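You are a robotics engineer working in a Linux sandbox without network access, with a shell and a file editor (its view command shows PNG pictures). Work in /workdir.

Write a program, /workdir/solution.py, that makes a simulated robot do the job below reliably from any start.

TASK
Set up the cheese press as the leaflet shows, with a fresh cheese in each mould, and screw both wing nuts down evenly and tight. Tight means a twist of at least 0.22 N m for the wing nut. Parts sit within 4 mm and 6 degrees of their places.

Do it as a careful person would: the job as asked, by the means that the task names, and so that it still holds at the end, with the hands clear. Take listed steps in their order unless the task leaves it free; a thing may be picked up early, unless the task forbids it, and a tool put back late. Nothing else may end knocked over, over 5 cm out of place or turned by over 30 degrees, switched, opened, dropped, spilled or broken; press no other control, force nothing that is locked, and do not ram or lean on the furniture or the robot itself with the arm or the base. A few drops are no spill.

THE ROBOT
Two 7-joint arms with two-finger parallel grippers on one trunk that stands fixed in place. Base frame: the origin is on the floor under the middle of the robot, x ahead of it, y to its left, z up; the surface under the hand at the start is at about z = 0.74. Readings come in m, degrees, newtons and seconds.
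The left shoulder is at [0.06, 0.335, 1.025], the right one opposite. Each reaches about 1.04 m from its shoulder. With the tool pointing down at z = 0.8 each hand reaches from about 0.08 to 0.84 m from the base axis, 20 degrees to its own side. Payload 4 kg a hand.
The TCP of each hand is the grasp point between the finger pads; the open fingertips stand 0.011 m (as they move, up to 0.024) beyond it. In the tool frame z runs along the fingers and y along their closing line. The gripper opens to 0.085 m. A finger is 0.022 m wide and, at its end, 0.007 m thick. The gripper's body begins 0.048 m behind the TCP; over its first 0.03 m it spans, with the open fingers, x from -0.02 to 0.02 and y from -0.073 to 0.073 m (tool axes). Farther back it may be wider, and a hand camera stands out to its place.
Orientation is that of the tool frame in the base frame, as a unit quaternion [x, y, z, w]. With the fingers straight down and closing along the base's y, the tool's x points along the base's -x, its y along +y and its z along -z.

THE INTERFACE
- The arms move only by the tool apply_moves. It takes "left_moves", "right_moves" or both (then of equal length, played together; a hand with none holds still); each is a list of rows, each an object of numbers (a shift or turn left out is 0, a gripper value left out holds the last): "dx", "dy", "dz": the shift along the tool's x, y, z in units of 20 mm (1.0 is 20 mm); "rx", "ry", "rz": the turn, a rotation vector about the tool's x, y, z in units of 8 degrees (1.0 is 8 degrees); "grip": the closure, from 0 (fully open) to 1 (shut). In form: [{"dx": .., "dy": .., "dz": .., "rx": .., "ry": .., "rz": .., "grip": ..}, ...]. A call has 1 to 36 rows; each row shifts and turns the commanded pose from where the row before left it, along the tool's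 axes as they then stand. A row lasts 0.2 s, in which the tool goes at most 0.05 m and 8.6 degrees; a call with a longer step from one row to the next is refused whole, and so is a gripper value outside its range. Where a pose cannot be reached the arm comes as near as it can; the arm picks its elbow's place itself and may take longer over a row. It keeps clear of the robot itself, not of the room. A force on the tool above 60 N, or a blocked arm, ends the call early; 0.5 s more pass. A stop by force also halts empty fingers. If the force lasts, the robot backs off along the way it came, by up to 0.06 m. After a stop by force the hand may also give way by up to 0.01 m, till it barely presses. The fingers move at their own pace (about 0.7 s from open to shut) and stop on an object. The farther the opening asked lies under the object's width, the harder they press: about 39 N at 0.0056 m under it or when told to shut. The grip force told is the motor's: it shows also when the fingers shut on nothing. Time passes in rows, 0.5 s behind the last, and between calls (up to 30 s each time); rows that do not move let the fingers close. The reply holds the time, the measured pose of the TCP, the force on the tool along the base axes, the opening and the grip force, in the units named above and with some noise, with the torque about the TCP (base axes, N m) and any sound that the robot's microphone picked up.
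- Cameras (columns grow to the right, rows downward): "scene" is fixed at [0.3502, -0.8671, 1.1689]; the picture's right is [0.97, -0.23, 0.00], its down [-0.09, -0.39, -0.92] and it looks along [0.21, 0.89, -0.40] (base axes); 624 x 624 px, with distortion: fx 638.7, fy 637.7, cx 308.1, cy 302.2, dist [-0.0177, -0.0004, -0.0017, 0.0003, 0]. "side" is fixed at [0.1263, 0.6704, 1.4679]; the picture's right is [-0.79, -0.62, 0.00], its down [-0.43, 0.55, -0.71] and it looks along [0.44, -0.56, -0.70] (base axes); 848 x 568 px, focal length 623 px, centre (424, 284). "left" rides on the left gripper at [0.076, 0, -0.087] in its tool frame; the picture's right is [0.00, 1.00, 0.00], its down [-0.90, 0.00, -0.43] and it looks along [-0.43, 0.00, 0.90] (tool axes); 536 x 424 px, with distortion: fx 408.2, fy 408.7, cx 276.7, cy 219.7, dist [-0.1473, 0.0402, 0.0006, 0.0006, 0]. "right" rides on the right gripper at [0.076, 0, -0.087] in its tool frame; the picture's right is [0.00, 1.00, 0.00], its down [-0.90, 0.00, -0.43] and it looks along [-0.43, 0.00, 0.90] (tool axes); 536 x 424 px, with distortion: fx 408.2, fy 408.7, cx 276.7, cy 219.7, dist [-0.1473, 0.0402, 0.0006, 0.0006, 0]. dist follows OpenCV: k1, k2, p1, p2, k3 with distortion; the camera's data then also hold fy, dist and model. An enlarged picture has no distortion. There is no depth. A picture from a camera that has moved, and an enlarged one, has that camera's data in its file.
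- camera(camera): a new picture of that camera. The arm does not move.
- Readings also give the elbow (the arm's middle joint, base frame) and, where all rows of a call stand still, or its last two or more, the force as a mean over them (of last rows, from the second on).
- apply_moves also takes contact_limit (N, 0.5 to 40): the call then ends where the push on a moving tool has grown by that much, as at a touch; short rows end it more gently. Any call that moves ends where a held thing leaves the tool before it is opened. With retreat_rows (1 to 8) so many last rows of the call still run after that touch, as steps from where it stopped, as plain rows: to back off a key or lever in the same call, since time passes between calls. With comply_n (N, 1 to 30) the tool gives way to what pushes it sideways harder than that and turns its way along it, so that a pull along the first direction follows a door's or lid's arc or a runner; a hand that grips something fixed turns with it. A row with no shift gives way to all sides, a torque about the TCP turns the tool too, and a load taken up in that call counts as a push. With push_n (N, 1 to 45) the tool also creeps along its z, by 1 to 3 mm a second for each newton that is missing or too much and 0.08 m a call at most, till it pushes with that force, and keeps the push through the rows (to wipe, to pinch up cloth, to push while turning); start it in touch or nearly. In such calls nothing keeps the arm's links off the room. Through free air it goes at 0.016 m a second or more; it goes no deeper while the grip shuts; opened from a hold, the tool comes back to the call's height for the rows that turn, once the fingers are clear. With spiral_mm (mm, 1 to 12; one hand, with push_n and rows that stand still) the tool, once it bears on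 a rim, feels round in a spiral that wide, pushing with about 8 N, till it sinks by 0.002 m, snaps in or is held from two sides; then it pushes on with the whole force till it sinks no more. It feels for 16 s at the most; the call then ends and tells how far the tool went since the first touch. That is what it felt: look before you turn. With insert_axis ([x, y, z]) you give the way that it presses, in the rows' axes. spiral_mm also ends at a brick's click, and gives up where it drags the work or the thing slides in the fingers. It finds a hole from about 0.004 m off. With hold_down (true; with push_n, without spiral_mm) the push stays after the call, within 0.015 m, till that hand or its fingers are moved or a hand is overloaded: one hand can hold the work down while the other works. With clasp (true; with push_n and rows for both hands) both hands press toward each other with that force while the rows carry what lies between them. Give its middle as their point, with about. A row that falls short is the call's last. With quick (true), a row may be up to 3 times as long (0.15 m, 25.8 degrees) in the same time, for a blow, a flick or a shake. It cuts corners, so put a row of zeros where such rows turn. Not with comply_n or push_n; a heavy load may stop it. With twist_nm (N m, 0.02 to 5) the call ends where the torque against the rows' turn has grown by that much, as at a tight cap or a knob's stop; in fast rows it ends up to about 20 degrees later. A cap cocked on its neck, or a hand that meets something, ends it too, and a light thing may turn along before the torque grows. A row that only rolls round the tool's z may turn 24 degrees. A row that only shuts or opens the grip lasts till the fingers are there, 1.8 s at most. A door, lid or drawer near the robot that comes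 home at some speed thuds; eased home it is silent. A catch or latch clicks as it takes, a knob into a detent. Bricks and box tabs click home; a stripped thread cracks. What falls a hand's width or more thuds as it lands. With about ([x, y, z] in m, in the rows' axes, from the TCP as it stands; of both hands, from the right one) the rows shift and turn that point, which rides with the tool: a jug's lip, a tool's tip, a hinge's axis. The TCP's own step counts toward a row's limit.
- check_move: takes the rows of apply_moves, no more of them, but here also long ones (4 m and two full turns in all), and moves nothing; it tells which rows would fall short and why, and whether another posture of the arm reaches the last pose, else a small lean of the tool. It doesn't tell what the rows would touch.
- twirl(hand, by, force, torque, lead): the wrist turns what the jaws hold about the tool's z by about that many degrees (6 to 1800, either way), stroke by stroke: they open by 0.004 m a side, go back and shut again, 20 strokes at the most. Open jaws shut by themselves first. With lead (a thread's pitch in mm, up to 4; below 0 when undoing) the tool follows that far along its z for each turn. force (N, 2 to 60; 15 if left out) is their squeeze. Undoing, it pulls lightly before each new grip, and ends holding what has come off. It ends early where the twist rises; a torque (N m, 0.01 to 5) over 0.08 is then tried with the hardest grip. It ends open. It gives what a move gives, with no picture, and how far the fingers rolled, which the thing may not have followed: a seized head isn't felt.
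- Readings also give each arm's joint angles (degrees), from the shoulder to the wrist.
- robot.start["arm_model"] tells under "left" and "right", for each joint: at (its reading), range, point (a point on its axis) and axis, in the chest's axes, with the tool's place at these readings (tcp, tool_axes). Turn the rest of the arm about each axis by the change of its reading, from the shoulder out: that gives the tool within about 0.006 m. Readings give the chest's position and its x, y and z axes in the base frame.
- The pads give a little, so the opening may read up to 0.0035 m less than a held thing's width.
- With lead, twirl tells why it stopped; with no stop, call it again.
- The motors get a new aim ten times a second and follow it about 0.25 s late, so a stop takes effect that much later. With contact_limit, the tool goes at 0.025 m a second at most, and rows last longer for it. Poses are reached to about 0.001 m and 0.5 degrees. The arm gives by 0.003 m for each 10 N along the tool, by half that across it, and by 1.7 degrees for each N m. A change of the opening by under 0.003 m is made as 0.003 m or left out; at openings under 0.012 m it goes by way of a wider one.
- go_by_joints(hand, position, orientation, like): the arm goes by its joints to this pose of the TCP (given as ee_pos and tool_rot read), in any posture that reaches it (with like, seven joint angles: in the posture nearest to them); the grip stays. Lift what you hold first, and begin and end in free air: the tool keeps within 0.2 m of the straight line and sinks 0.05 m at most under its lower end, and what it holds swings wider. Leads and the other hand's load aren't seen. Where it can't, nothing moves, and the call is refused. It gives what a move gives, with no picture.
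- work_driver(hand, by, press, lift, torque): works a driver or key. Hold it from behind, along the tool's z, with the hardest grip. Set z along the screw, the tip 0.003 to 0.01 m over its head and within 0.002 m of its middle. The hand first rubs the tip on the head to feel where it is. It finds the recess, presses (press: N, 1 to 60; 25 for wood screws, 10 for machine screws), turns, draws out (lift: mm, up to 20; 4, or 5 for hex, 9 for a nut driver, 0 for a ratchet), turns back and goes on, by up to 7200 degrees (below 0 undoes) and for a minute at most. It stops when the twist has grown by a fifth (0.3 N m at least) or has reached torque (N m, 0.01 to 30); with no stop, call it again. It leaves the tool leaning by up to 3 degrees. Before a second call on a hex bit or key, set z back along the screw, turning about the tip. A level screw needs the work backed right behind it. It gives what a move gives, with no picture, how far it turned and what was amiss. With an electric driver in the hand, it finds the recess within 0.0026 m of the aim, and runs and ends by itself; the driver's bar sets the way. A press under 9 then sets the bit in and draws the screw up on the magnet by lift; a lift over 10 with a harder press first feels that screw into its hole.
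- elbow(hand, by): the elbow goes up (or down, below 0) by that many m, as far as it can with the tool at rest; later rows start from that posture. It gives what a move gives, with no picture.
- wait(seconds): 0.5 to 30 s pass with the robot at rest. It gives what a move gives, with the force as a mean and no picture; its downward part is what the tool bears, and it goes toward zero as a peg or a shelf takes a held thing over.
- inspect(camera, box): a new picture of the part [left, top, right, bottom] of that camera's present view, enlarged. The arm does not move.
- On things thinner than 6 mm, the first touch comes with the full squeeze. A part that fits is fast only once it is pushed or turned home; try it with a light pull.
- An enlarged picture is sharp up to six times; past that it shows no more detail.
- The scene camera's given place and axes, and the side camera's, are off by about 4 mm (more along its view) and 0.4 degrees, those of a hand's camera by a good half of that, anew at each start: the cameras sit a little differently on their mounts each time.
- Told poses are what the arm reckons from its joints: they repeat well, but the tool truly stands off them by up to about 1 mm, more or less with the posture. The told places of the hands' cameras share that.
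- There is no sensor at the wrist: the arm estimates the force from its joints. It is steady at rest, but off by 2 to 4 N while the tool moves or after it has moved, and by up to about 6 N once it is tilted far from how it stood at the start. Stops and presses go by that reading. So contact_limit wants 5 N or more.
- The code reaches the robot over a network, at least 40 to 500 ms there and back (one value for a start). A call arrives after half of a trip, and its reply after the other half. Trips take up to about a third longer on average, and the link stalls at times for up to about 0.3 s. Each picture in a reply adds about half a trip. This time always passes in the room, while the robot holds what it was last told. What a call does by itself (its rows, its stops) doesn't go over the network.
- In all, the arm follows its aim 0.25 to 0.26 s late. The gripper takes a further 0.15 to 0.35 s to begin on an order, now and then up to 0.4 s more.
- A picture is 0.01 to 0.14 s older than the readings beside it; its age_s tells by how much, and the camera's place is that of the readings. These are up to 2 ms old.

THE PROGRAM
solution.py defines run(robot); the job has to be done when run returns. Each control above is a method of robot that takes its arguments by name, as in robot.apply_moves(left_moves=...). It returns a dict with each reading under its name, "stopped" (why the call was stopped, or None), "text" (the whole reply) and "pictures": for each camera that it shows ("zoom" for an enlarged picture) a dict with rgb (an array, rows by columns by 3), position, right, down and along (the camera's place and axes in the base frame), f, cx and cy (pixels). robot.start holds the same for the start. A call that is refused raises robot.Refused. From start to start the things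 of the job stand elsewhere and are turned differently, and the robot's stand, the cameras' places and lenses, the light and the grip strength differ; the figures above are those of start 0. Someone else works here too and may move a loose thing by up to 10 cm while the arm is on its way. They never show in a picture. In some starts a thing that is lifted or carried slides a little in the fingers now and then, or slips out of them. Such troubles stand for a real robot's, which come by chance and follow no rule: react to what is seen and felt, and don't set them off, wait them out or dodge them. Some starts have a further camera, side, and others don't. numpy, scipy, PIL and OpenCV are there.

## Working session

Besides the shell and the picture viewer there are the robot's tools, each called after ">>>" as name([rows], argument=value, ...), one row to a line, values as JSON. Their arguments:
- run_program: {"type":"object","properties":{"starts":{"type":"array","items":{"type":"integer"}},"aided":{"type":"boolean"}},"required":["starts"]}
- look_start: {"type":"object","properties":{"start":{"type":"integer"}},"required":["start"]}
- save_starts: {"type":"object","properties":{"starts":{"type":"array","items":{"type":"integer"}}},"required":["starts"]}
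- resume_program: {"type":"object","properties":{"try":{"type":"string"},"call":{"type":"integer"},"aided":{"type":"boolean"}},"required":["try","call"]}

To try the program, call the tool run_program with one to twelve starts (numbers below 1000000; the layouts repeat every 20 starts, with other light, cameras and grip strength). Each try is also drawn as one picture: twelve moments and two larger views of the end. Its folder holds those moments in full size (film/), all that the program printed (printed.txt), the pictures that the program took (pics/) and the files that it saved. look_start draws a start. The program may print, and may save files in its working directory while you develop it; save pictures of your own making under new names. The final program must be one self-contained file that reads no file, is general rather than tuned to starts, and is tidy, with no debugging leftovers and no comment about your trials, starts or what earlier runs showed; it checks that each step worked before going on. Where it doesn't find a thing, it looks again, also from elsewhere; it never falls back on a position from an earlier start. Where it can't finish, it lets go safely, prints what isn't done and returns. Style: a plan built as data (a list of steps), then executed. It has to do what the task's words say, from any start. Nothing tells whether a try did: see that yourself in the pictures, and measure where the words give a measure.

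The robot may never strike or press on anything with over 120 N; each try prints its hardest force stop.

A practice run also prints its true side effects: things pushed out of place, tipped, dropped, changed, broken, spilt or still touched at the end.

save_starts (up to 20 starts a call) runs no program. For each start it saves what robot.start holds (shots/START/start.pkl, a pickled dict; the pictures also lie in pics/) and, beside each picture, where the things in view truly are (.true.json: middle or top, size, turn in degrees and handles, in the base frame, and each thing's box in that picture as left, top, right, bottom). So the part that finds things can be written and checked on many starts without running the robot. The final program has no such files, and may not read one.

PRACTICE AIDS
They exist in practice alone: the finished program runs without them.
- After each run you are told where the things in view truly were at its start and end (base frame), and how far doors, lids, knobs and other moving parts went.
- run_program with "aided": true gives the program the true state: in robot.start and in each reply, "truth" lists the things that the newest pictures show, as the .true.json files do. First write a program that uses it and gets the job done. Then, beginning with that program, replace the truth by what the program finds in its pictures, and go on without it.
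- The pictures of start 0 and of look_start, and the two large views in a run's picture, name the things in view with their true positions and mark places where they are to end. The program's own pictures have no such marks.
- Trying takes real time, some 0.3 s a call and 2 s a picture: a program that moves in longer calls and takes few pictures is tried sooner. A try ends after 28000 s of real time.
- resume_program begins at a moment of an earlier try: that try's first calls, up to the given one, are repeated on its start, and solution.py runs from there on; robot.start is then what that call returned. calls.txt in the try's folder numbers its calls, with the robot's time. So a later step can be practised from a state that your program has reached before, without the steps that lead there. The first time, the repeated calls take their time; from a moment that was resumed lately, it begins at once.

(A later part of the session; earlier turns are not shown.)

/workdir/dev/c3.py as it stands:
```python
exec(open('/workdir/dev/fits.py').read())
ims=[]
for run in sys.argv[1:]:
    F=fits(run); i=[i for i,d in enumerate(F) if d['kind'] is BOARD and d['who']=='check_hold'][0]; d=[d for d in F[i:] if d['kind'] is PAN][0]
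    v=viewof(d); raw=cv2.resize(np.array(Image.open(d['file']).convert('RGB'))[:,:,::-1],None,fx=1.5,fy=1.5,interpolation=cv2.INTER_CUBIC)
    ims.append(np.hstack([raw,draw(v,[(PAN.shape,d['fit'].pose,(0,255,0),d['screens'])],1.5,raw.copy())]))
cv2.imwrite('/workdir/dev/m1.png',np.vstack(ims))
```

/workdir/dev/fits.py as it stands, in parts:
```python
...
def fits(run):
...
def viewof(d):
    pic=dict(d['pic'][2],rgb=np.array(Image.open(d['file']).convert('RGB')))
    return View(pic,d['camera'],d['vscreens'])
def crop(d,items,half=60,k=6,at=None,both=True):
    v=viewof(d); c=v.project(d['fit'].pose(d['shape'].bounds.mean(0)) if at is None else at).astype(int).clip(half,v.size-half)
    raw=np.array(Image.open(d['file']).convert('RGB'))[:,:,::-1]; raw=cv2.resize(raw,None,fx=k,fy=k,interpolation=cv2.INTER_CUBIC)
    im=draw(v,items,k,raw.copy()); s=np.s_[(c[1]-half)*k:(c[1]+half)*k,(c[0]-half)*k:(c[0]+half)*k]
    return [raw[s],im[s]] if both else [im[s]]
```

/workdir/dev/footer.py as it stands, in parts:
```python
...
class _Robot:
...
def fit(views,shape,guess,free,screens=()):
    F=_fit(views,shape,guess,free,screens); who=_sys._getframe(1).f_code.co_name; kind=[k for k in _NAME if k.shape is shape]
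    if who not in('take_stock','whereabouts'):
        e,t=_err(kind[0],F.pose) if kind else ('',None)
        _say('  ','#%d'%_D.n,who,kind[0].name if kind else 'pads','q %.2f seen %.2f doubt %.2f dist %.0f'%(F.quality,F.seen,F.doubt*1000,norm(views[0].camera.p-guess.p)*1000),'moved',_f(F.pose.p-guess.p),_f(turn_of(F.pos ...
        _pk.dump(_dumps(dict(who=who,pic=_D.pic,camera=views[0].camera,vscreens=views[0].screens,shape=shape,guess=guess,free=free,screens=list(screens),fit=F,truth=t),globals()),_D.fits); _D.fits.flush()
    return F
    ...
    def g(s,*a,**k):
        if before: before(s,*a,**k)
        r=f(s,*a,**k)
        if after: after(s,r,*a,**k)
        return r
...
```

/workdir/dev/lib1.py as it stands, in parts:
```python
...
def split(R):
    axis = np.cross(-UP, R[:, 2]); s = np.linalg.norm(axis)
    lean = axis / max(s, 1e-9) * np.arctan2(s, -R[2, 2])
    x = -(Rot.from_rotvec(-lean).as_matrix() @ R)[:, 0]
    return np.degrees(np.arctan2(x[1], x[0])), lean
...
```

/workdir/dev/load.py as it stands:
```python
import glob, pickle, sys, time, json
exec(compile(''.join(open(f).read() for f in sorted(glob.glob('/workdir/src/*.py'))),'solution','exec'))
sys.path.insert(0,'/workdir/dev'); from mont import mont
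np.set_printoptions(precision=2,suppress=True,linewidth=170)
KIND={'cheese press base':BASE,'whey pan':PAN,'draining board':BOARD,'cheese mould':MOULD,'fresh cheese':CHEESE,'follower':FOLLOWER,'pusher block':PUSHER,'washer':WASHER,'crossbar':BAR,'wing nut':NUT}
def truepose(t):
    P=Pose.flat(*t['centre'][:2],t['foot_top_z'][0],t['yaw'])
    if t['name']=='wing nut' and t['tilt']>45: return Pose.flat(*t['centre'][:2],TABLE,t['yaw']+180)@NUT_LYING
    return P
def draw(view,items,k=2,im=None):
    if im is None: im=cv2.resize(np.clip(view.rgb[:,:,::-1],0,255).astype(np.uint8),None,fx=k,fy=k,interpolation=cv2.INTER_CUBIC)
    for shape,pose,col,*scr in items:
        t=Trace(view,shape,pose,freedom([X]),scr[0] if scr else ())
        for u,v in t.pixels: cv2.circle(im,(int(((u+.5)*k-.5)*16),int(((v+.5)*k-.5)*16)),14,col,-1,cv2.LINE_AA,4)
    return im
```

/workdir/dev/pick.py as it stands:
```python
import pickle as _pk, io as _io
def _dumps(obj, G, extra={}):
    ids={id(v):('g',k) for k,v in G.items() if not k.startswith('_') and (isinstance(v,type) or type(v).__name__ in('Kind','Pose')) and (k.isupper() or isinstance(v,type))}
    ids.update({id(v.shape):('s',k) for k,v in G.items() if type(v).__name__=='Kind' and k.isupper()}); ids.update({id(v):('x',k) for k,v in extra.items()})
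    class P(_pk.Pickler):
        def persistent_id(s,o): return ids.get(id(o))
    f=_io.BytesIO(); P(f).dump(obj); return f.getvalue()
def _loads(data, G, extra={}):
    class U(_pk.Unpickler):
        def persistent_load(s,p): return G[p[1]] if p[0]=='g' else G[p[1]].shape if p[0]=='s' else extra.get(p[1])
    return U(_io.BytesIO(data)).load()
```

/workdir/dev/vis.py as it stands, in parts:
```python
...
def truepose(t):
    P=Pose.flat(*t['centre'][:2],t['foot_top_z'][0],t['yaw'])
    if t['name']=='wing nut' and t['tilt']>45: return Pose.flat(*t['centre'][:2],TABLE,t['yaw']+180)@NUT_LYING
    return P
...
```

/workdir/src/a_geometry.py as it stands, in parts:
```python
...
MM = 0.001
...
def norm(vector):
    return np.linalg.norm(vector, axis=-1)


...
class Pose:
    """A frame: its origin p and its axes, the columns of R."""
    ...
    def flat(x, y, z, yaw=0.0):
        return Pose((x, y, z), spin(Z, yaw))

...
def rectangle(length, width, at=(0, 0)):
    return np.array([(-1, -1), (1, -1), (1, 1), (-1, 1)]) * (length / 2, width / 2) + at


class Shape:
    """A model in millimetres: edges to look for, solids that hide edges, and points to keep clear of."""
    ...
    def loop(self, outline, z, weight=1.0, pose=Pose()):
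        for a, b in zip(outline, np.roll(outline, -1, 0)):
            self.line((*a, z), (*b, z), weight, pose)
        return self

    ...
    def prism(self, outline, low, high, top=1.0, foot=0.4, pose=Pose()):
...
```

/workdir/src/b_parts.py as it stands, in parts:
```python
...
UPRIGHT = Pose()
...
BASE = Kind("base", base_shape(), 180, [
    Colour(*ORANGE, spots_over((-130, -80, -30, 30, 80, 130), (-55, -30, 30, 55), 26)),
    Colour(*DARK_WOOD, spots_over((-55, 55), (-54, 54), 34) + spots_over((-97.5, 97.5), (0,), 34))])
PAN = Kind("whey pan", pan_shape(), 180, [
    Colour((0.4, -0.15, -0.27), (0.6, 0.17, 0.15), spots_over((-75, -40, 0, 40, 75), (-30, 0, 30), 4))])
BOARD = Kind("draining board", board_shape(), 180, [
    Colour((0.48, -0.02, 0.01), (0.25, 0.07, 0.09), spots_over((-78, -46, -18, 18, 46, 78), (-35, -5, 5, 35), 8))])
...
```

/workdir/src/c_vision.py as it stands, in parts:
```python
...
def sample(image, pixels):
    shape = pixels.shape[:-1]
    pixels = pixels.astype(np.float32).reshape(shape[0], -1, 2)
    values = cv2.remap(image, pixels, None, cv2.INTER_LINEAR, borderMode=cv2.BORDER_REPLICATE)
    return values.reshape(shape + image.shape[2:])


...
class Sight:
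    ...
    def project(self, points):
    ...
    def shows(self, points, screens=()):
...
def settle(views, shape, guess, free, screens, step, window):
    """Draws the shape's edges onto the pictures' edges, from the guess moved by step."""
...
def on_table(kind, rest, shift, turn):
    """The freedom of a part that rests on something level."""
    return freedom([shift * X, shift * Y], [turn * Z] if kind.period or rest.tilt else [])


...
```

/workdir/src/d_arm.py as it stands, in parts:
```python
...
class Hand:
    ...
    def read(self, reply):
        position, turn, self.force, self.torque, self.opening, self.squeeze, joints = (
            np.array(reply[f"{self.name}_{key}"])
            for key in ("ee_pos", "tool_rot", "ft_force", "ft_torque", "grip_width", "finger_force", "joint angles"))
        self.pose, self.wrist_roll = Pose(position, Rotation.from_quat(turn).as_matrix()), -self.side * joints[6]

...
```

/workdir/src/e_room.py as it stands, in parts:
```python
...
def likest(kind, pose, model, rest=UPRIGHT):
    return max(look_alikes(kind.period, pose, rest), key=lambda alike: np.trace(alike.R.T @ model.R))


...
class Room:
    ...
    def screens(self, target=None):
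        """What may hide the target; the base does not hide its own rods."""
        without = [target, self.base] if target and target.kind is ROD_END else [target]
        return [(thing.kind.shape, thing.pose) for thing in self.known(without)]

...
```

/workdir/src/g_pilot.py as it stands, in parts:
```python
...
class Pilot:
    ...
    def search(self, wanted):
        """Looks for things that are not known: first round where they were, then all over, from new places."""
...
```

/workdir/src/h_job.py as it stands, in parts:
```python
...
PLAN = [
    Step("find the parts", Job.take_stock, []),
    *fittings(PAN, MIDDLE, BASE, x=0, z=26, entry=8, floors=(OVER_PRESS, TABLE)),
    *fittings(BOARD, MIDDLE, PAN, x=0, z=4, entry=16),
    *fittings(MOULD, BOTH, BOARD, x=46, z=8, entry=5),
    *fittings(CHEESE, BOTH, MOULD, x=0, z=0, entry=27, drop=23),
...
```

```bash
cd /workdir; cat > dev/c5.py <<'EOF'
exec(open('/workdir/dev/fits.py').read())
import re, collections
ALL=collections.defaultdict(list)
runs=sorted(r.split('/')[-1] for a in sys.argv[1:] for r in glob.glob(f'/workdir/runs/{a}*'))
for run in runs:
    F=fits(run); B=[d for d in F if d['kind'] is BASE and d['truth']]
    states=sorted(glob.glob(f'/workdir/runs/{run}/state_*.pkl'),key=lambda f:int(f.split('_')[-1][:-4]))
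    log=open(f'/workdir/runs/{run}/log.txt').read().split('\n'); out=[]; n=None; lined=False
    for a,l in zip(log,log[1:]):
        m=re.search(r'#(\d+) locate',l)
        if m and 'check_hold' in a: nl=int(m[1])
        m=re.search(r'DONE (\d+)',l)
        if m and 1<=int(m[1])<=10:
            i=int(m[1]); seat=PLAN[i].details[0]; side=seat.side
            hs=[d for d in F if d['n']==nl+1 and d['who']=='check_hold']
            if not hs: continue
            d=hs[1] if hs[1]['fit'].quality>1.08*hs[0]['fit'].quality else hs[0]; v=viewof(d); v.screens=v.screens[:1]+[(d['shape'],d['fit'].pose)]
            scr=d['screens']; bp=[p for s,p in scr if s is BASE.shape][0]; scr=[(s,p) for s,p in scr if s is not BASE.shape]
            f=fit([v],BASE.shape,bp,on_table(BASE,UPRIGHT,.005,2),scr)
            tb=likest(BASE,truepose(min(B,key=lambda b:abs(b['n']-nl))['truth']),bp)
            meas=(d['fit'].pose(d['shape'].middle)-f.pose(side*.046*X))[:2]*1000; true=(np.array(d['truth']['centre'])-tb(side*.046*X))[:2]*1000
            out.append('%s %.2f %.1f(%4.1f %4.1f)'%(seat.kind.name[:1],f.quality,f.doubt*1000,*(meas-true))); ALL[seat.kind.name].append(np.r_[meas-true,true])
    print(run[9:].rjust(3),*out,flush=True)
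for k,v in ALL.items(): v=np.array(v); print(k,'mean',v.mean(0).round(1),'rms',np.sqrt((v**2).mean(0)).round(1),'max',np.abs(v).max(0).round(1))
EOF
time python dev/c5.py 034
```

```text
  0 w 0.47 0.3( 0.2  0.8) d 0.39 0.2( 0.9  0.6) m 0.42 0.3( 0.7 -0.8) m 0.46 0.5( 1.1  0.3) c 0.41 0.2( 0.1  0.5) c 0.52 0.3( 0.4  0.5) f 0.42 0.3(-0.9 -1.0) f 0.52 0.4(-0.7  1.5) p 0.51 0.3( 0.3 -0.8) p 0.43 0.2( 0.4  0.5)
  1 w 0.51 0.3( 0.7 -2.4) d 0.49 0.2( 0.5  0.5) m 0.46 0.3( 0.2 -0.1) m 0.50 0.4(-0.0  0.8) c 0.44 0.2(-0.2  0.7) c 0.55 0.4(-1.1  1.3) f 0.39 0.2( 1.3 -2.5) f 0.49 0.3(-0.6  1.2) p 0.40 0.2(-1.4 -0.1) p 0.44 0.2(-0.4  0.6)
 12 w 0.55 0.4(-0.0  0.4) d 0.40 0.2( 0.1 -1.6) m 0.42 0.2( 0.6 -0.3) m 0.40 0.6(-1.0  1.4) c 0.50 0.2(-0.0 -0.2) c 0.40 0.5(-0.9 -5.0) f 0.48 0.2(-0.0 -1.1) f 0.48 0.1(-0.1  0.4) p 0.54 0.4(-0.6 -1.8) p 0.54 0.2(-0.8  0.1)
 13 w 0.62 0.3( 2.0 -1.7) d 0.36 0.2(-0.2  1.1) m 0.46 0.3( 1.4 -1.0) m 0.48 0.4( 0.8 -0.2) c 0.42 0.2( 0.5 -0.7) c 0.49 0.3( 0.6  0.4) f 0.44 0.1( 2.4 -4.6) f 0.49 0.4( 0.3  0.9) p 0.51 0.3(-0.4 -2.1) p 0.44 0.2(-0.6 -0.7)
 14 w 0.50 0.3( 0.1  0.2) d 0.43 0.2( 0.6  0.2) m 0.39 0.2( 1.0 -0.2) m 0.45 0.4( 0.5  0.9) c 0.49 0.2( 0.7 -0.0) c 0.45 0.5(-0.1  2.3) f 0.49 0.2( 0.2 -0.3) f 0.48 0.3( 0.5  1.8) p 0.53 0.4( 0.6 -1.4) p 0.38 0.2( 0.4  0.4)
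 15 w 0.49 0.3( 0.2 -0.1) d 0.32 0.3(-0.2  2.1) m 0.48 0.3( 0.8 -0.8) m 0.44 0.5( 0.7  0.7) c 0.44 0.2(-0.8 -0.2) c 0.45 0.4(-1.2  0.6) f 0.41 0.2( 0.7 -0.2) f 0.51 0.4( 0.1  0.7) p 0.50 0.3(-0.7 -0.6) p 0.39 0.2(-1.3  0.2)
 17 w 0.51 0.3(-0.5  0.3) d 0.44 0.3( 0.0  0.1) m 0.49 0.2( 0.3  0.7) m 0.55 0.5( 0.9  1.4) c 0.51 0.2(-0.0  0.6) c 0.58 0.3( 0.3  1.9) f 0.45 0.1(-0.2 -0.3) f 0.59 0.4( 0.3  1.0) p 0.52 0.4(-0.6  0.6) p 0.42 0.2(-0.5  0.6)
 18 w 0.47 0.3(-0.4 -0.5) d 0.40 0.2( 0.8  0.1) m 0.43 0.2( 0.2 -0.5) m 0.50 0.4( 1.4 -0.1) c 0.51 0.4(-0.4  0.6) c 0.45 0.2( 0.6 -0.1) f 0.42 0.2( 0.0 -0.6) f 0.43 0.2( 0.3 -0.0) p 0.58 0.2(-0.2 -0.5) p 0.55 0.1( 0.6  0.4)
 19 w 0.47 0.4(-0.6 -0.9) d 0.44 0.2( 0.2  1.0) m 0.40 0.3(-0.0 -0.4) m 0.54 0.5( 0.4  1.2) c 0.42 0.2(-0.4  0.0) c 0.56 0.3(-0.8  0.4) f 0.42 0.2(-0.2 -4.0) f 0.52 0.4(-0.2  0.8) p 0.47 0.3(-1.0 -1.4) p 0.53 0.3(-0.9  1.0)
  4 w 0.51 0.3(-1.6 -1.4) d 0.41 0.2( 0.5 -2.2) m 0.49 0.2( 0.8 -0.4) m 0.52 0.4( 0.5  0.7) c 0.48 0.1(-0.2  0.3) c 0.59 0.4( 0.3  1.2) f 0.44 0.2( 0.4 -0.1) f 0.52 0.2( 0.6  0.0) p 0.59 0.3( 0.5 -1.1) p 0.50 0.2(-0.1  0.6)
  6 w 0.46 0.4(-0.3 -1.7) d 0.47 0.2( 0.8  1.2) m 0.48 0.3( 0.3 -0.5) m 0.46 0.4( 1.2  1.1) c 0.46 0.2( 0.1 -0.1) c 0.48 0.4(-0.4  1.2) f 0.41 0.2(-0.3 -1.0) f 0.57 0.3(-0.1  0.2) p 0.45 0.2(-0.2 -0.1) p 0.50 0.4( 0.2  1.3)
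  9 w 0.51 0.3( 0.8 -1.1) d 0.43 0.3( 0.3  1.7) m 0.44 0.5( 1.1 -0.9) m 0.51 0.4( 0.5  0.4) c 0.46 0.2( 0.4 -0.6) c 0.48 0.5( 0.3  1.8) f 0.43 0.2( 1.6 -0.5) f 0.48 0.3(-0.4  1.1) p 0.56 0.3( 0.3 -1.0) p 0.55 0.2( 0.1 -0.3)
whey pan mean [ 0.  -0.7  0.5 -0.2] rms [0.8 1.2 0.9 0.7] max [2.  2.4 2.  1. ]
draining board mean [ 0.4  0.4 -0.4 -0.6] rms [0.5 1.3 1.3 1.6] max [0.9 2.2 3.  3. ]
mould mean [ 0.6  0.1  0.  -0.4] rms [0.8 0.8 1.7 1.5] max [1.4 1.4 3.6 3. ]
cheese mean [-0.1  0.3  0.3 -0.5] rms [0.6 1.4 2.  1.7] max [1.2 5.  5.4 3. ]
follower mean [ 0.2 -0.3  0.3 -0.2] rms [0.7 1.6 2.1 1.6] max [2.4 4.6 4.6 3. ]
pusher block mean [-0.3 -0.2  0.8 -0.5] rms [0.6 0.9 2.3 1.9] max [1.4 2.1 5.4 4. ]
real	0m21.921s
user	0m40.365s
sys	0m0.576s
```

```bash
cd /workdir; cat > dev/c6.py <<'EOF'
exec(open('/workdir/dev/c4.py').read().split("if __name__")[0])
for run,d,v,b in cases:
    t=np.array(d['truth']['centre']); g=d['guess']; out=[]
    tp=likest(PAN,truepose(d['truth']),g); tp=Pose.flat(*tp.p[:2],g.p[2],tp.yaw)
    a=settle([v],PAN.shape,tp,d['free'],d['screens'],np.zeros(len(d['free'])),1.0)
    s=settle([v],PAN.shape,g,d['free'],d['screens'],np.zeros(len(d['free'])),3.0)
    print(run[9:],'guess',((g.p-t)[:2]*1000).round(1),'fit',((d['fit'].pose.p-t)[:2]*1000).round(1),'%.2f'%d['fit'].quality,'from guess',((s.pose.p-t)[:2]*1000).round(1),'%.2f'%s.quality,'from truth',((a.pose.p-t)[:2]*1000).round(1),'%.2f'%a.quality, 'seen %.2f'%a.seen)
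EOF
python dev/c6.py; python dev/c3.py 034_start15 034_start14
```

```text
0 guess [0.  1.3] fit [-2.5 -1.6] 0.70 from guess [-0.1  0.3] 0.52 from truth [-0.1  0.3] 0.52 seen 0.32
1 guess [1.3 0. ] fit [-0.5  0.5] 0.67 from guess [1.6 0.6] 0.57 from truth [-0.5  0.5] 0.67 seen 0.29
12 guess [ 1.  -0.2] fit [-1.4 -0.6] 0.73 from guess [ 0.8 -0.6] 0.71 from truth [ 0.6 -0.7] 0.62 seen 0.28
13 guess [0.3 1.3] fit [-1.8  0.9] 0.64 from guess [0.6 0.9] 0.51 from truth [ 0.6 -0.3] 0.41 seen 0.33
14 guess [-0.2  0.8] fit [-3.9 -2.7] 0.66 from guess [-1.3 -0.2] 0.28 from truth [ 0.7 -0.6] 0.37 seen 0.30
15 guess [0.8 1.3] fit [-2.6 -1.5] 0.66 from guess [-0.2  0.4] 0.53 from truth [-0.2  0.4] 0.53 seen 0.36
17 guess [-0.6 -0.3] fit [-0.2 -2.4] 0.69 from guess [-0.2 -0.5] 0.58 from truth [-0.2 -0.3] 0.58 seen 0.23
18 guess [0.5 2.2] fit [0.  1.9] 0.62 from guess [0.  1.9] 0.62 from truth [ 0.7 -0. ] 0.52 seen 0.27
19 guess [0.4 1.4] fit [-0.2  1.5] 0.63 from guess [-0.2  1.5] 0.61 from truth [-0.3 -0.3] 0.58 seen 0.29
4 guess [-0.   0.4] fit [-0.5  0.5] 0.67 from guess [-0.5  0.6] 0.66 from truth [-0.5  0.5] 0.66 seen 0.33
6 guess [0.8 0.3] fit [0.4 0.5] 0.70 from guess [0.4 0.5] 0.70 from truth [0.4 0.5] 0.70 seen 0.33
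9 guess [0.4 0.2] fit [-1.5  0.9] 0.69 from guess [0.8 1.2] 0.68 from truth [0.6 0.3] 0.42 seen 0.33
```

View /workdir/dev/m1.png

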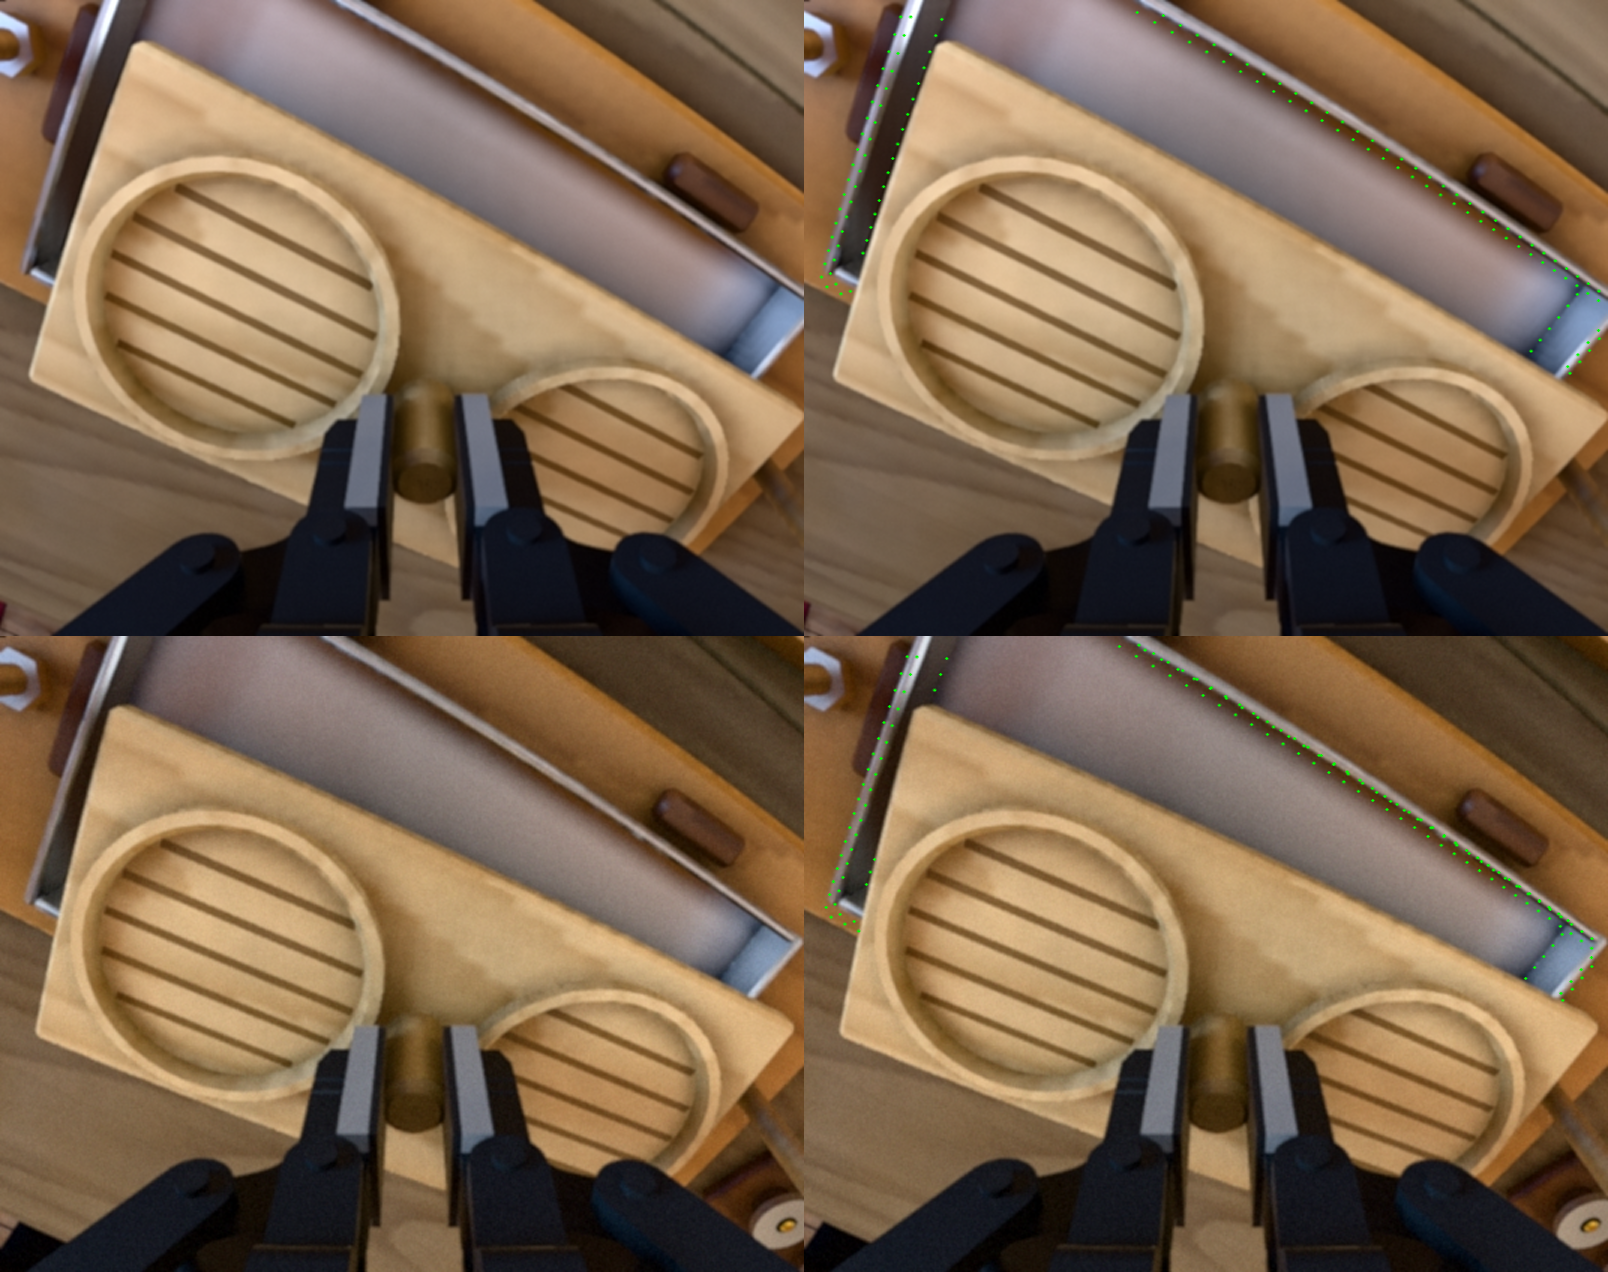

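```bash
cd /workdir; cat > dev/c7.py <<'EOF'
exec(open('/workdir/dev/fits.py').read())
runs=sorted(r.split('/')[-1] for r in glob.glob('/workdir/runs/034*'))
cases=[]
for run in runs:
    F=fits(run); seen=set()
    for d in F:
        if d['kind'] is PAN and d['who']=='locate' and d['n'] not in seen and d['truth']['tilt']==0 and d['fit'].quality>.5:
            seen.add(d['n']); g=d['guess']; tp=likest(PAN,truepose(d['truth']),g); cases.append((run,d,viewof(d),Pose.flat(*tp.p[:2],g.p[2],d['fit'].pose.yaw)))
print(len(cases))
# profile of edge response around a rectangle at height z, per side, vs lateral offset
def scan(z,half_l,half_w):
    res={}
    for side,(a,b,n) in dict(long=((-80,0),(80,0),(0,1)),short=((0,-35),(0,35),(1,0))).items():
        offs=np.arange(-4,4.1,.5); tot=np.zeros(len(offs)); cnt=0
        for run,d,v,p in cases:
            for sg in (-1,1):
                base=np.linspace(a,b,30)+sg*np.array(n)*(half_w if side=='long' else half_l)
                P=lambda o:p(np.c_[base+sg*np.array(n)*o,np.full(30,z)]*MM)
                ok=v.shows(P(0),d['screens']+([(PAN.shape,p)] if z<10 else []))
                if ok.sum()<8: continue
                for i,o in enumerate(offs):
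                    g=norm((sample(v.image,v.project(P(o+.25))[None])-sample(v.image,v.project(P(o-.25))[None]))[0][ok].mean(0)); tot[i]+=g
                cnt+=1
        print(z,side,cnt,(100*tot/cnt).round(0).astype(int))
print(np.arange(-4,4.1,.5))
for z in (17,18,19,20,21,22): scan(z,91,47)
for z in (2,3,4,5): scan(z,89,45)
EOF
python dev/c7.py; python - <<'EOF'
exec(open('/workdir/dev/fits.py').read())
F=fits('034_start14'); ds=[d for d in F if d['kind'] is PAN and d['who'] in('locate','check_hold')]
ims=[]; seen=set()
for d in ds:
    if d['n'] in seen: continue
    seen.add(d['n']); v=viewof(d); p=d['fit'].pose
    cs=[p(np.array([x,y,.019])) for x in(-.091,.091) for y in (-.047,.047)]
    cs=[c for c in cs if v.shows(c[None])[0]]
    if cs: ims.append(np.vstack(crop(d,[(PAN.shape,p,(0,255,0),[])],40,5,min(cs,key=lambda c:norm(c-v.camera.p)))))
cv2.imwrite('/workdir/dev/m1.png',np.hstack(ims[:4]))
EOF
```

```text
36
[-4.  -3.5 -3.  -2.5 -2.  -1.5 -1.  -0.5  0.   0.5  1.   1.5  2.   2.5  3.   3.5  4. ]
17 long 59 [ 6  6  9 17 18 19 23 25 26 23 18 12  9  7  5  4  4]
17 short 37 [15 18 17 20 23 24 31 38 30 23 13 10  9  9  7  5  4]
18 long 59 [ 6  7 13 20 17 20 23 27 29 22 15  9  6  5  4  4  4]
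18 short 37 [15 17 20 21 23 26 30 34 29 22 15 11  8  7  6  4  3]
19 long 59 [ 8 12 15 18 17 20 26 30 29 19 11  6  4  4  5  5  4]
19 short 37 [14 18 22 21 25 25 25 32 28 24 16  9  6  6  5  4  3]
20 long 59 [12 12 14 18 18 23 28 29 25 16  9  5  5  5  5  5  4]
20 short 37 [14 20 23 22 25 21 24 30 29 26 15  7  5  5  5  4  3]
21 long 59 [11 11 14 19 21 25 25 24 22 14  8  5  5  5  5  5  4]
21 short 36 [15 20 23 21 20 21 23 31 31 25 14  6  4  5  5  4  3]
22 long 59 [11 11 15 22 22 22 21 22 21 14  9  5  5  5  5  4  4]
22 short 35 [15 19 24 18 20 19 22 31 32 24 13  6  5  5  5  4  3]
2 long 0 [-9223372036854775808 -9223372036854775808 -9223372036854775808 -9223372036854775808 -9223372036854775808 -9223372036854775808 -9223372036854775808 -9223372036854775808
 -9223372036854775808 -9223372036854775808 -9223372036854775808 -9223372036854775808 -9223372036854775808 -9223372036854775808 -9223372036854775808 -9223372036854775808
 -9223372036854775808]
2 short 0 [-9223372036854775808 -9223372036854775808 -9223372036854775808 -9223372036854775808 -9223372036854775808 -9223372036854775808 -9223372036854775808 -9223372036854775808
 -9223372036854775808 -9223372036854775808 -9223372036854775808 -9223372036854775808 -9223372036854775808 -9223372036854775808 -9223372036854775808 -9223372036854775808
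 -9223372036854775808]
3 long 38 [ 9  9  8  8  8  7  9 12 14 12 12 14 15 16 12  5  4]
3 short 24 [ 5  9 15 17 16 17 15 12  9  7  4  3  5  6  6  7 10]
4 long 38 [ 8  8  8  8  7  8 10 13 14 11 11 13 15 15 11  5  3]
4 short 23 [ 8 15 18 17 18 16 13  9  8  5  3  3  5  7  7 10 11]
5 long 38 [ 8  8  7  6  7  9 10 12 13 11 11 13 15 15 10  4  3]
5 short 23 [14 18 16 18 16 14  9  8  6  4  3  4  6  8 10 11 10]/workdir/dev/c7.py:24: RuntimeWarning: invalid value encountered in divide
  print(z,side,cnt,(100*tot/cnt).round(0).astype(int))
/workdir/dev/c7.py:24: RuntimeWarning: invalid value encountered in cast
  print(z,side,cnt,(100*tot/cnt).round(0).astype(int))
```

View /workdir/dev/m1.png

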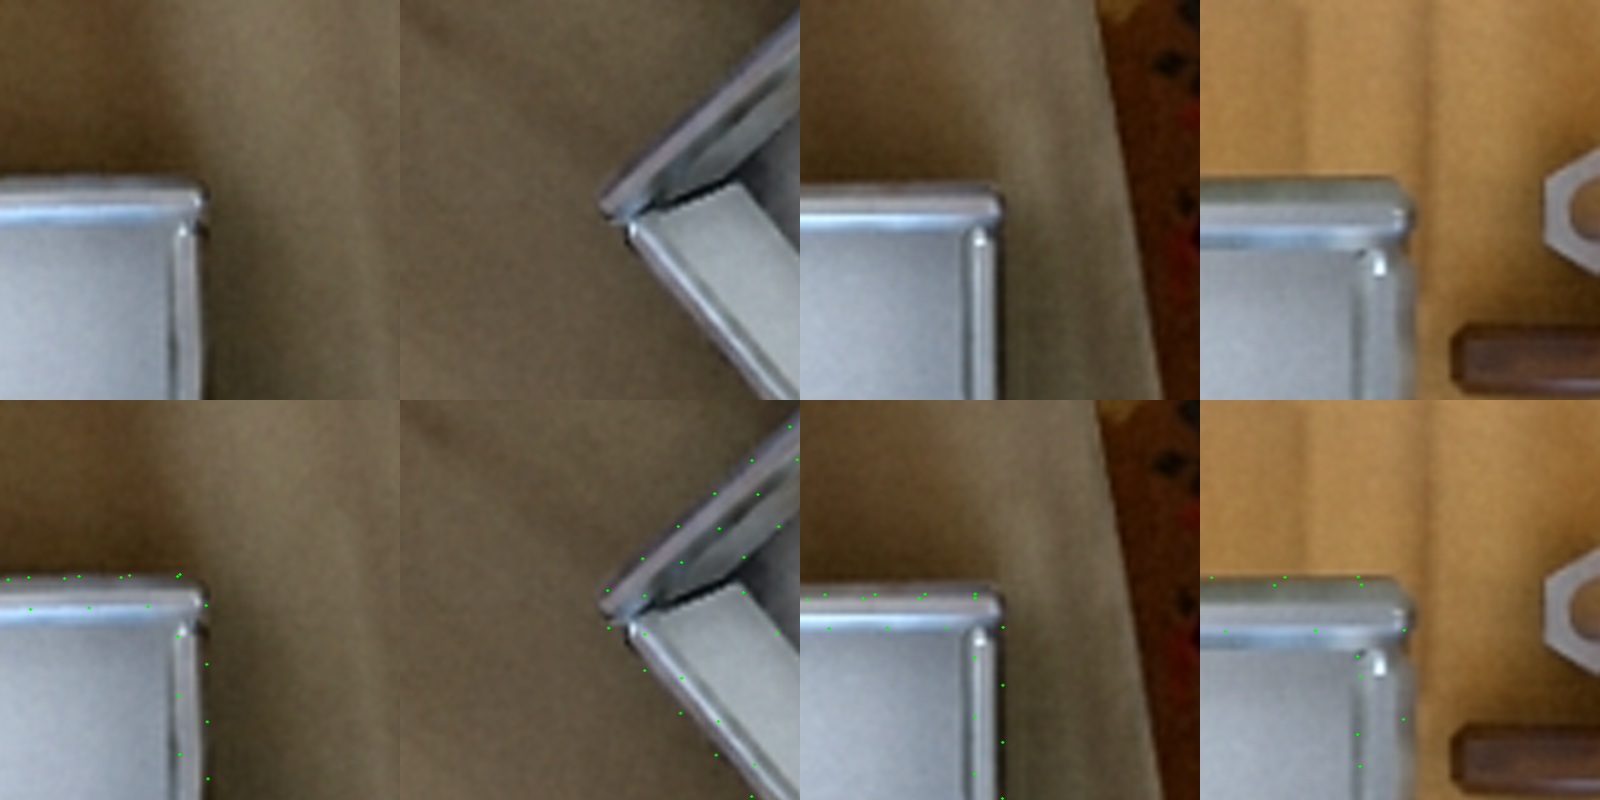

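```bash
cd /workdir; cat > dev/c8.py <<'EOF'
exec(open('/workdir/dev/fits.py').read())
def pan(o=0,i=2,f=2,top=19,floor=3,w=(1,.6,.6),foot=.3,ti=None):
    t=max(f,i)
    shape = Shape(4).prism(rectangle(182, 94), 1, floor, top=0, foot=foot)
    for side in (-1, 1):
        shape.prism(rectangle(182-2*o, t-o, (0, side * (47-(t+o)/2))), floor, top, top=0, foot=0)
        shape.prism(rectangle(t-o, 90, (side * (91-(t+o)/2), 0)), floor, top, top=0, foot=0)
    r=lambda k:rectangle(182-2*k,94-2*k)
    return shape.loop(r(o), top,w[0]).loop(r(i), ti or top, w[1]).loop(r(f), floor, w[2])
runs=sorted(r.split('/')[-1] for r in glob.glob('/workdir/runs/03[04]*'))
cases=[]
for run in runs:
    F=fits(run); seen=set(); board=[d['n'] for d in F if d['kind'] is BOARD and d['who']=='check_hold']
    for d in F:
        if d['kind'] is PAN and d['who'] in('locate','check_hold') and d['n'] not in seen and d['truth']['tilt']<3 and d['fit'].quality>.5 and d['file']:
            seen.add(d['n']); cases.append(('hold' if d['who']=='check_hold' else 'board' if d['n'] in board else 'plain',d,viewof(d)))
V=eval(sys.argv[1])
for kw in V:
    shape=pan(**kw); out=[]
    for group in('plain','hold','board'):
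        E=[];Q=[]
        for g,d,v in cases:
            if g==group:
                f=fit([v],shape,d['guess'],d['free'],d['screens']); E.append((f.pose(np.array([0,0,.01]))-d['truth']['centre'])[:2]*1000); Q.append(f.quality)
        E=np.array(E); out.append('%s n%d q%.2f/%.2f mean(%.1f %.1f) sd(%.1f %.1f) max%.1f'%(group,len(E),np.mean(Q),np.min(Q),*E.mean(0),*E.std(0),norm(E).max()))
    print(kw,'\n   ',*out,flush=True)
EOF
export OMP_NUM_THREADS=1 OPENBLAS_NUM_THREADS=1
(python dev/c8.py "[{},dict(i=3,f=3,floor=4),dict(i=3,f=3,floor=4,w=(1,0,.6)),dict(o=.3,i=3,f=3,floor=4,top=19.3,w=(1,0,.6)),dict(o=.3,i=3,f=3,floor=4,top=19.3,w=(1,.4,.6))]" > /tmp/a.txt &
python dev/c8.py "[dict(w=(1,0,.6)),dict(w=(1,0,0)),dict(o=.3,i=2.7,f=3,floor=4,top=19.3,w=(1,.6,.3)),dict(o=.3,i=1.5,f=3,floor=4,top=19.3,w=(1,.6,.6)),dict(i=1.5)]" > /tmp/b.txt; wait); cat /tmp/a.txt /tmp/b.txt
```

```text
{} 
    plain n23 q0.59/0.16 mean(0.2 0.4) sd(0.5 1.1) max2.8 hold n36 q0.67/0.57 mean(0.2 0.4) sd(0.8 0.9) max2.6 board n13 q0.67/0.62 mean(-1.2 -0.3) sd(1.2 1.5) max4.7
{'i': 3, 'f': 3, 'floor': 4} 
    plain n23 q0.61/0.15 mean(0.2 0.4) sd(0.6 1.1) max4.4 hold n36 q0.70/0.58 mean(0.3 0.1) sd(0.6 0.7) max1.8 board n13 q0.64/0.54 mean(-1.2 -0.4) sd(1.5 1.4) max4.2
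{'i': 3, 'f': 3, 'floor': 4, 'w': (1, 0, 0.6)} 
    plain n23 q0.63/0.14 mean(0.2 1.2) sd(0.6 1.7) max4.4 hold n36 q0.72/0.60 mean(0.3 0.8) sd(0.7 1.4) max3.9 board n13 q0.74/0.56 mean(-1.8 -0.4) sd(1.4 1.4) max4.7
{'o': 0.3, 'i': 3, 'f': 3, 'floor': 4, 'top': 19.3, 'w': (1, 0, 0.6)} 
    plain n23 q0.65/0.16 mean(0.2 0.8) sd(0.5 1.7) max4.1 hold n36 q0.69/0.61 mean(0.2 0.7) sd(0.6 1.4) max3.5 board n13 q0.72/0.62 mean(-1.5 -0.3) sd(1.3 1.4) max4.0
{'o': 0.3, 'i': 3, 'f': 3, 'floor': 4, 'top': 19.3, 'w': (1, 0.4, 0.6)} 
    plain n23 q0.62/0.15 mean(0.2 0.5) sd(0.5 1.5) max3.4 hold n36 q0.65/0.56 mean(0.2 0.1) sd(0.6 0.9) max2.0 board n13 q0.68/0.65 mean(-0.5 -0.3) sd(1.1 1.5) max3.1
{'w': (1, 0, 0.6)} 
    plain n23 q0.63/0.14 mean(0.2 1.1) sd(0.5 1.9) max4.2 hold n36 q0.74/0.62 mean(0.2 0.8) sd(0.7 1.4) max4.0 board n13 q0.75/0.64 mean(-1.6 -0.4) sd(1.4 1.4) max4.7
{'w': (1, 0, 0)} 
    plain n23 q0.64/0.15 mean(0.1 1.2) sd(0.6 2.4) max5.6 hold n36 q0.74/0.57 mean(0.3 0.5) sd(0.6 1.0) max2.9 board n13 q0.83/0.75 mean(-2.4 -0.4) sd(1.0 1.4) max4.7
{'o': 0.3, 'i': 2.7, 'f': 3, 'floor': 4, 'top': 19.3, 'w': (1, 0.6, 0.3)} 
    plain n23 q0.61/0.15 mean(0.1 0.4) sd(0.6 1.5) max3.5 hold n36 q0.63/0.53 mean(0.2 -0.1) sd(0.6 0.9) max2.6 board n13 q0.70/0.66 mean(-0.4 -0.2) sd(1.1 1.5) max3.1
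{'o': 0.3, 'i': 1.5, 'f': 3, 'floor': 4, 'top': 19.3, 'w': (1, 0.6, 0.6)} 
    plain n23 q0.54/0.16 mean(0.1 0.6) sd(0.8 1.6) max3.7 hold n36 q0.59/0.52 mean(0.2 0.3) sd(0.7 1.2) max3.0 board n13 q0.56/0.49 mean(-0.1 -0.4) sd(1.2 1.4) max3.1
{'i': 1.5} 
    plain n23 q0.55/0.16 mean(0.2 0.3) sd(0.5 1.7) max4.0 hold n36 q0.62/0.57 mean(0.3 0.7) sd(0.8 0.9) max2.8 board n13 q0.58/0.50 mean(-0.2 -0.4) sd(0.7 1.5) max3.0
```

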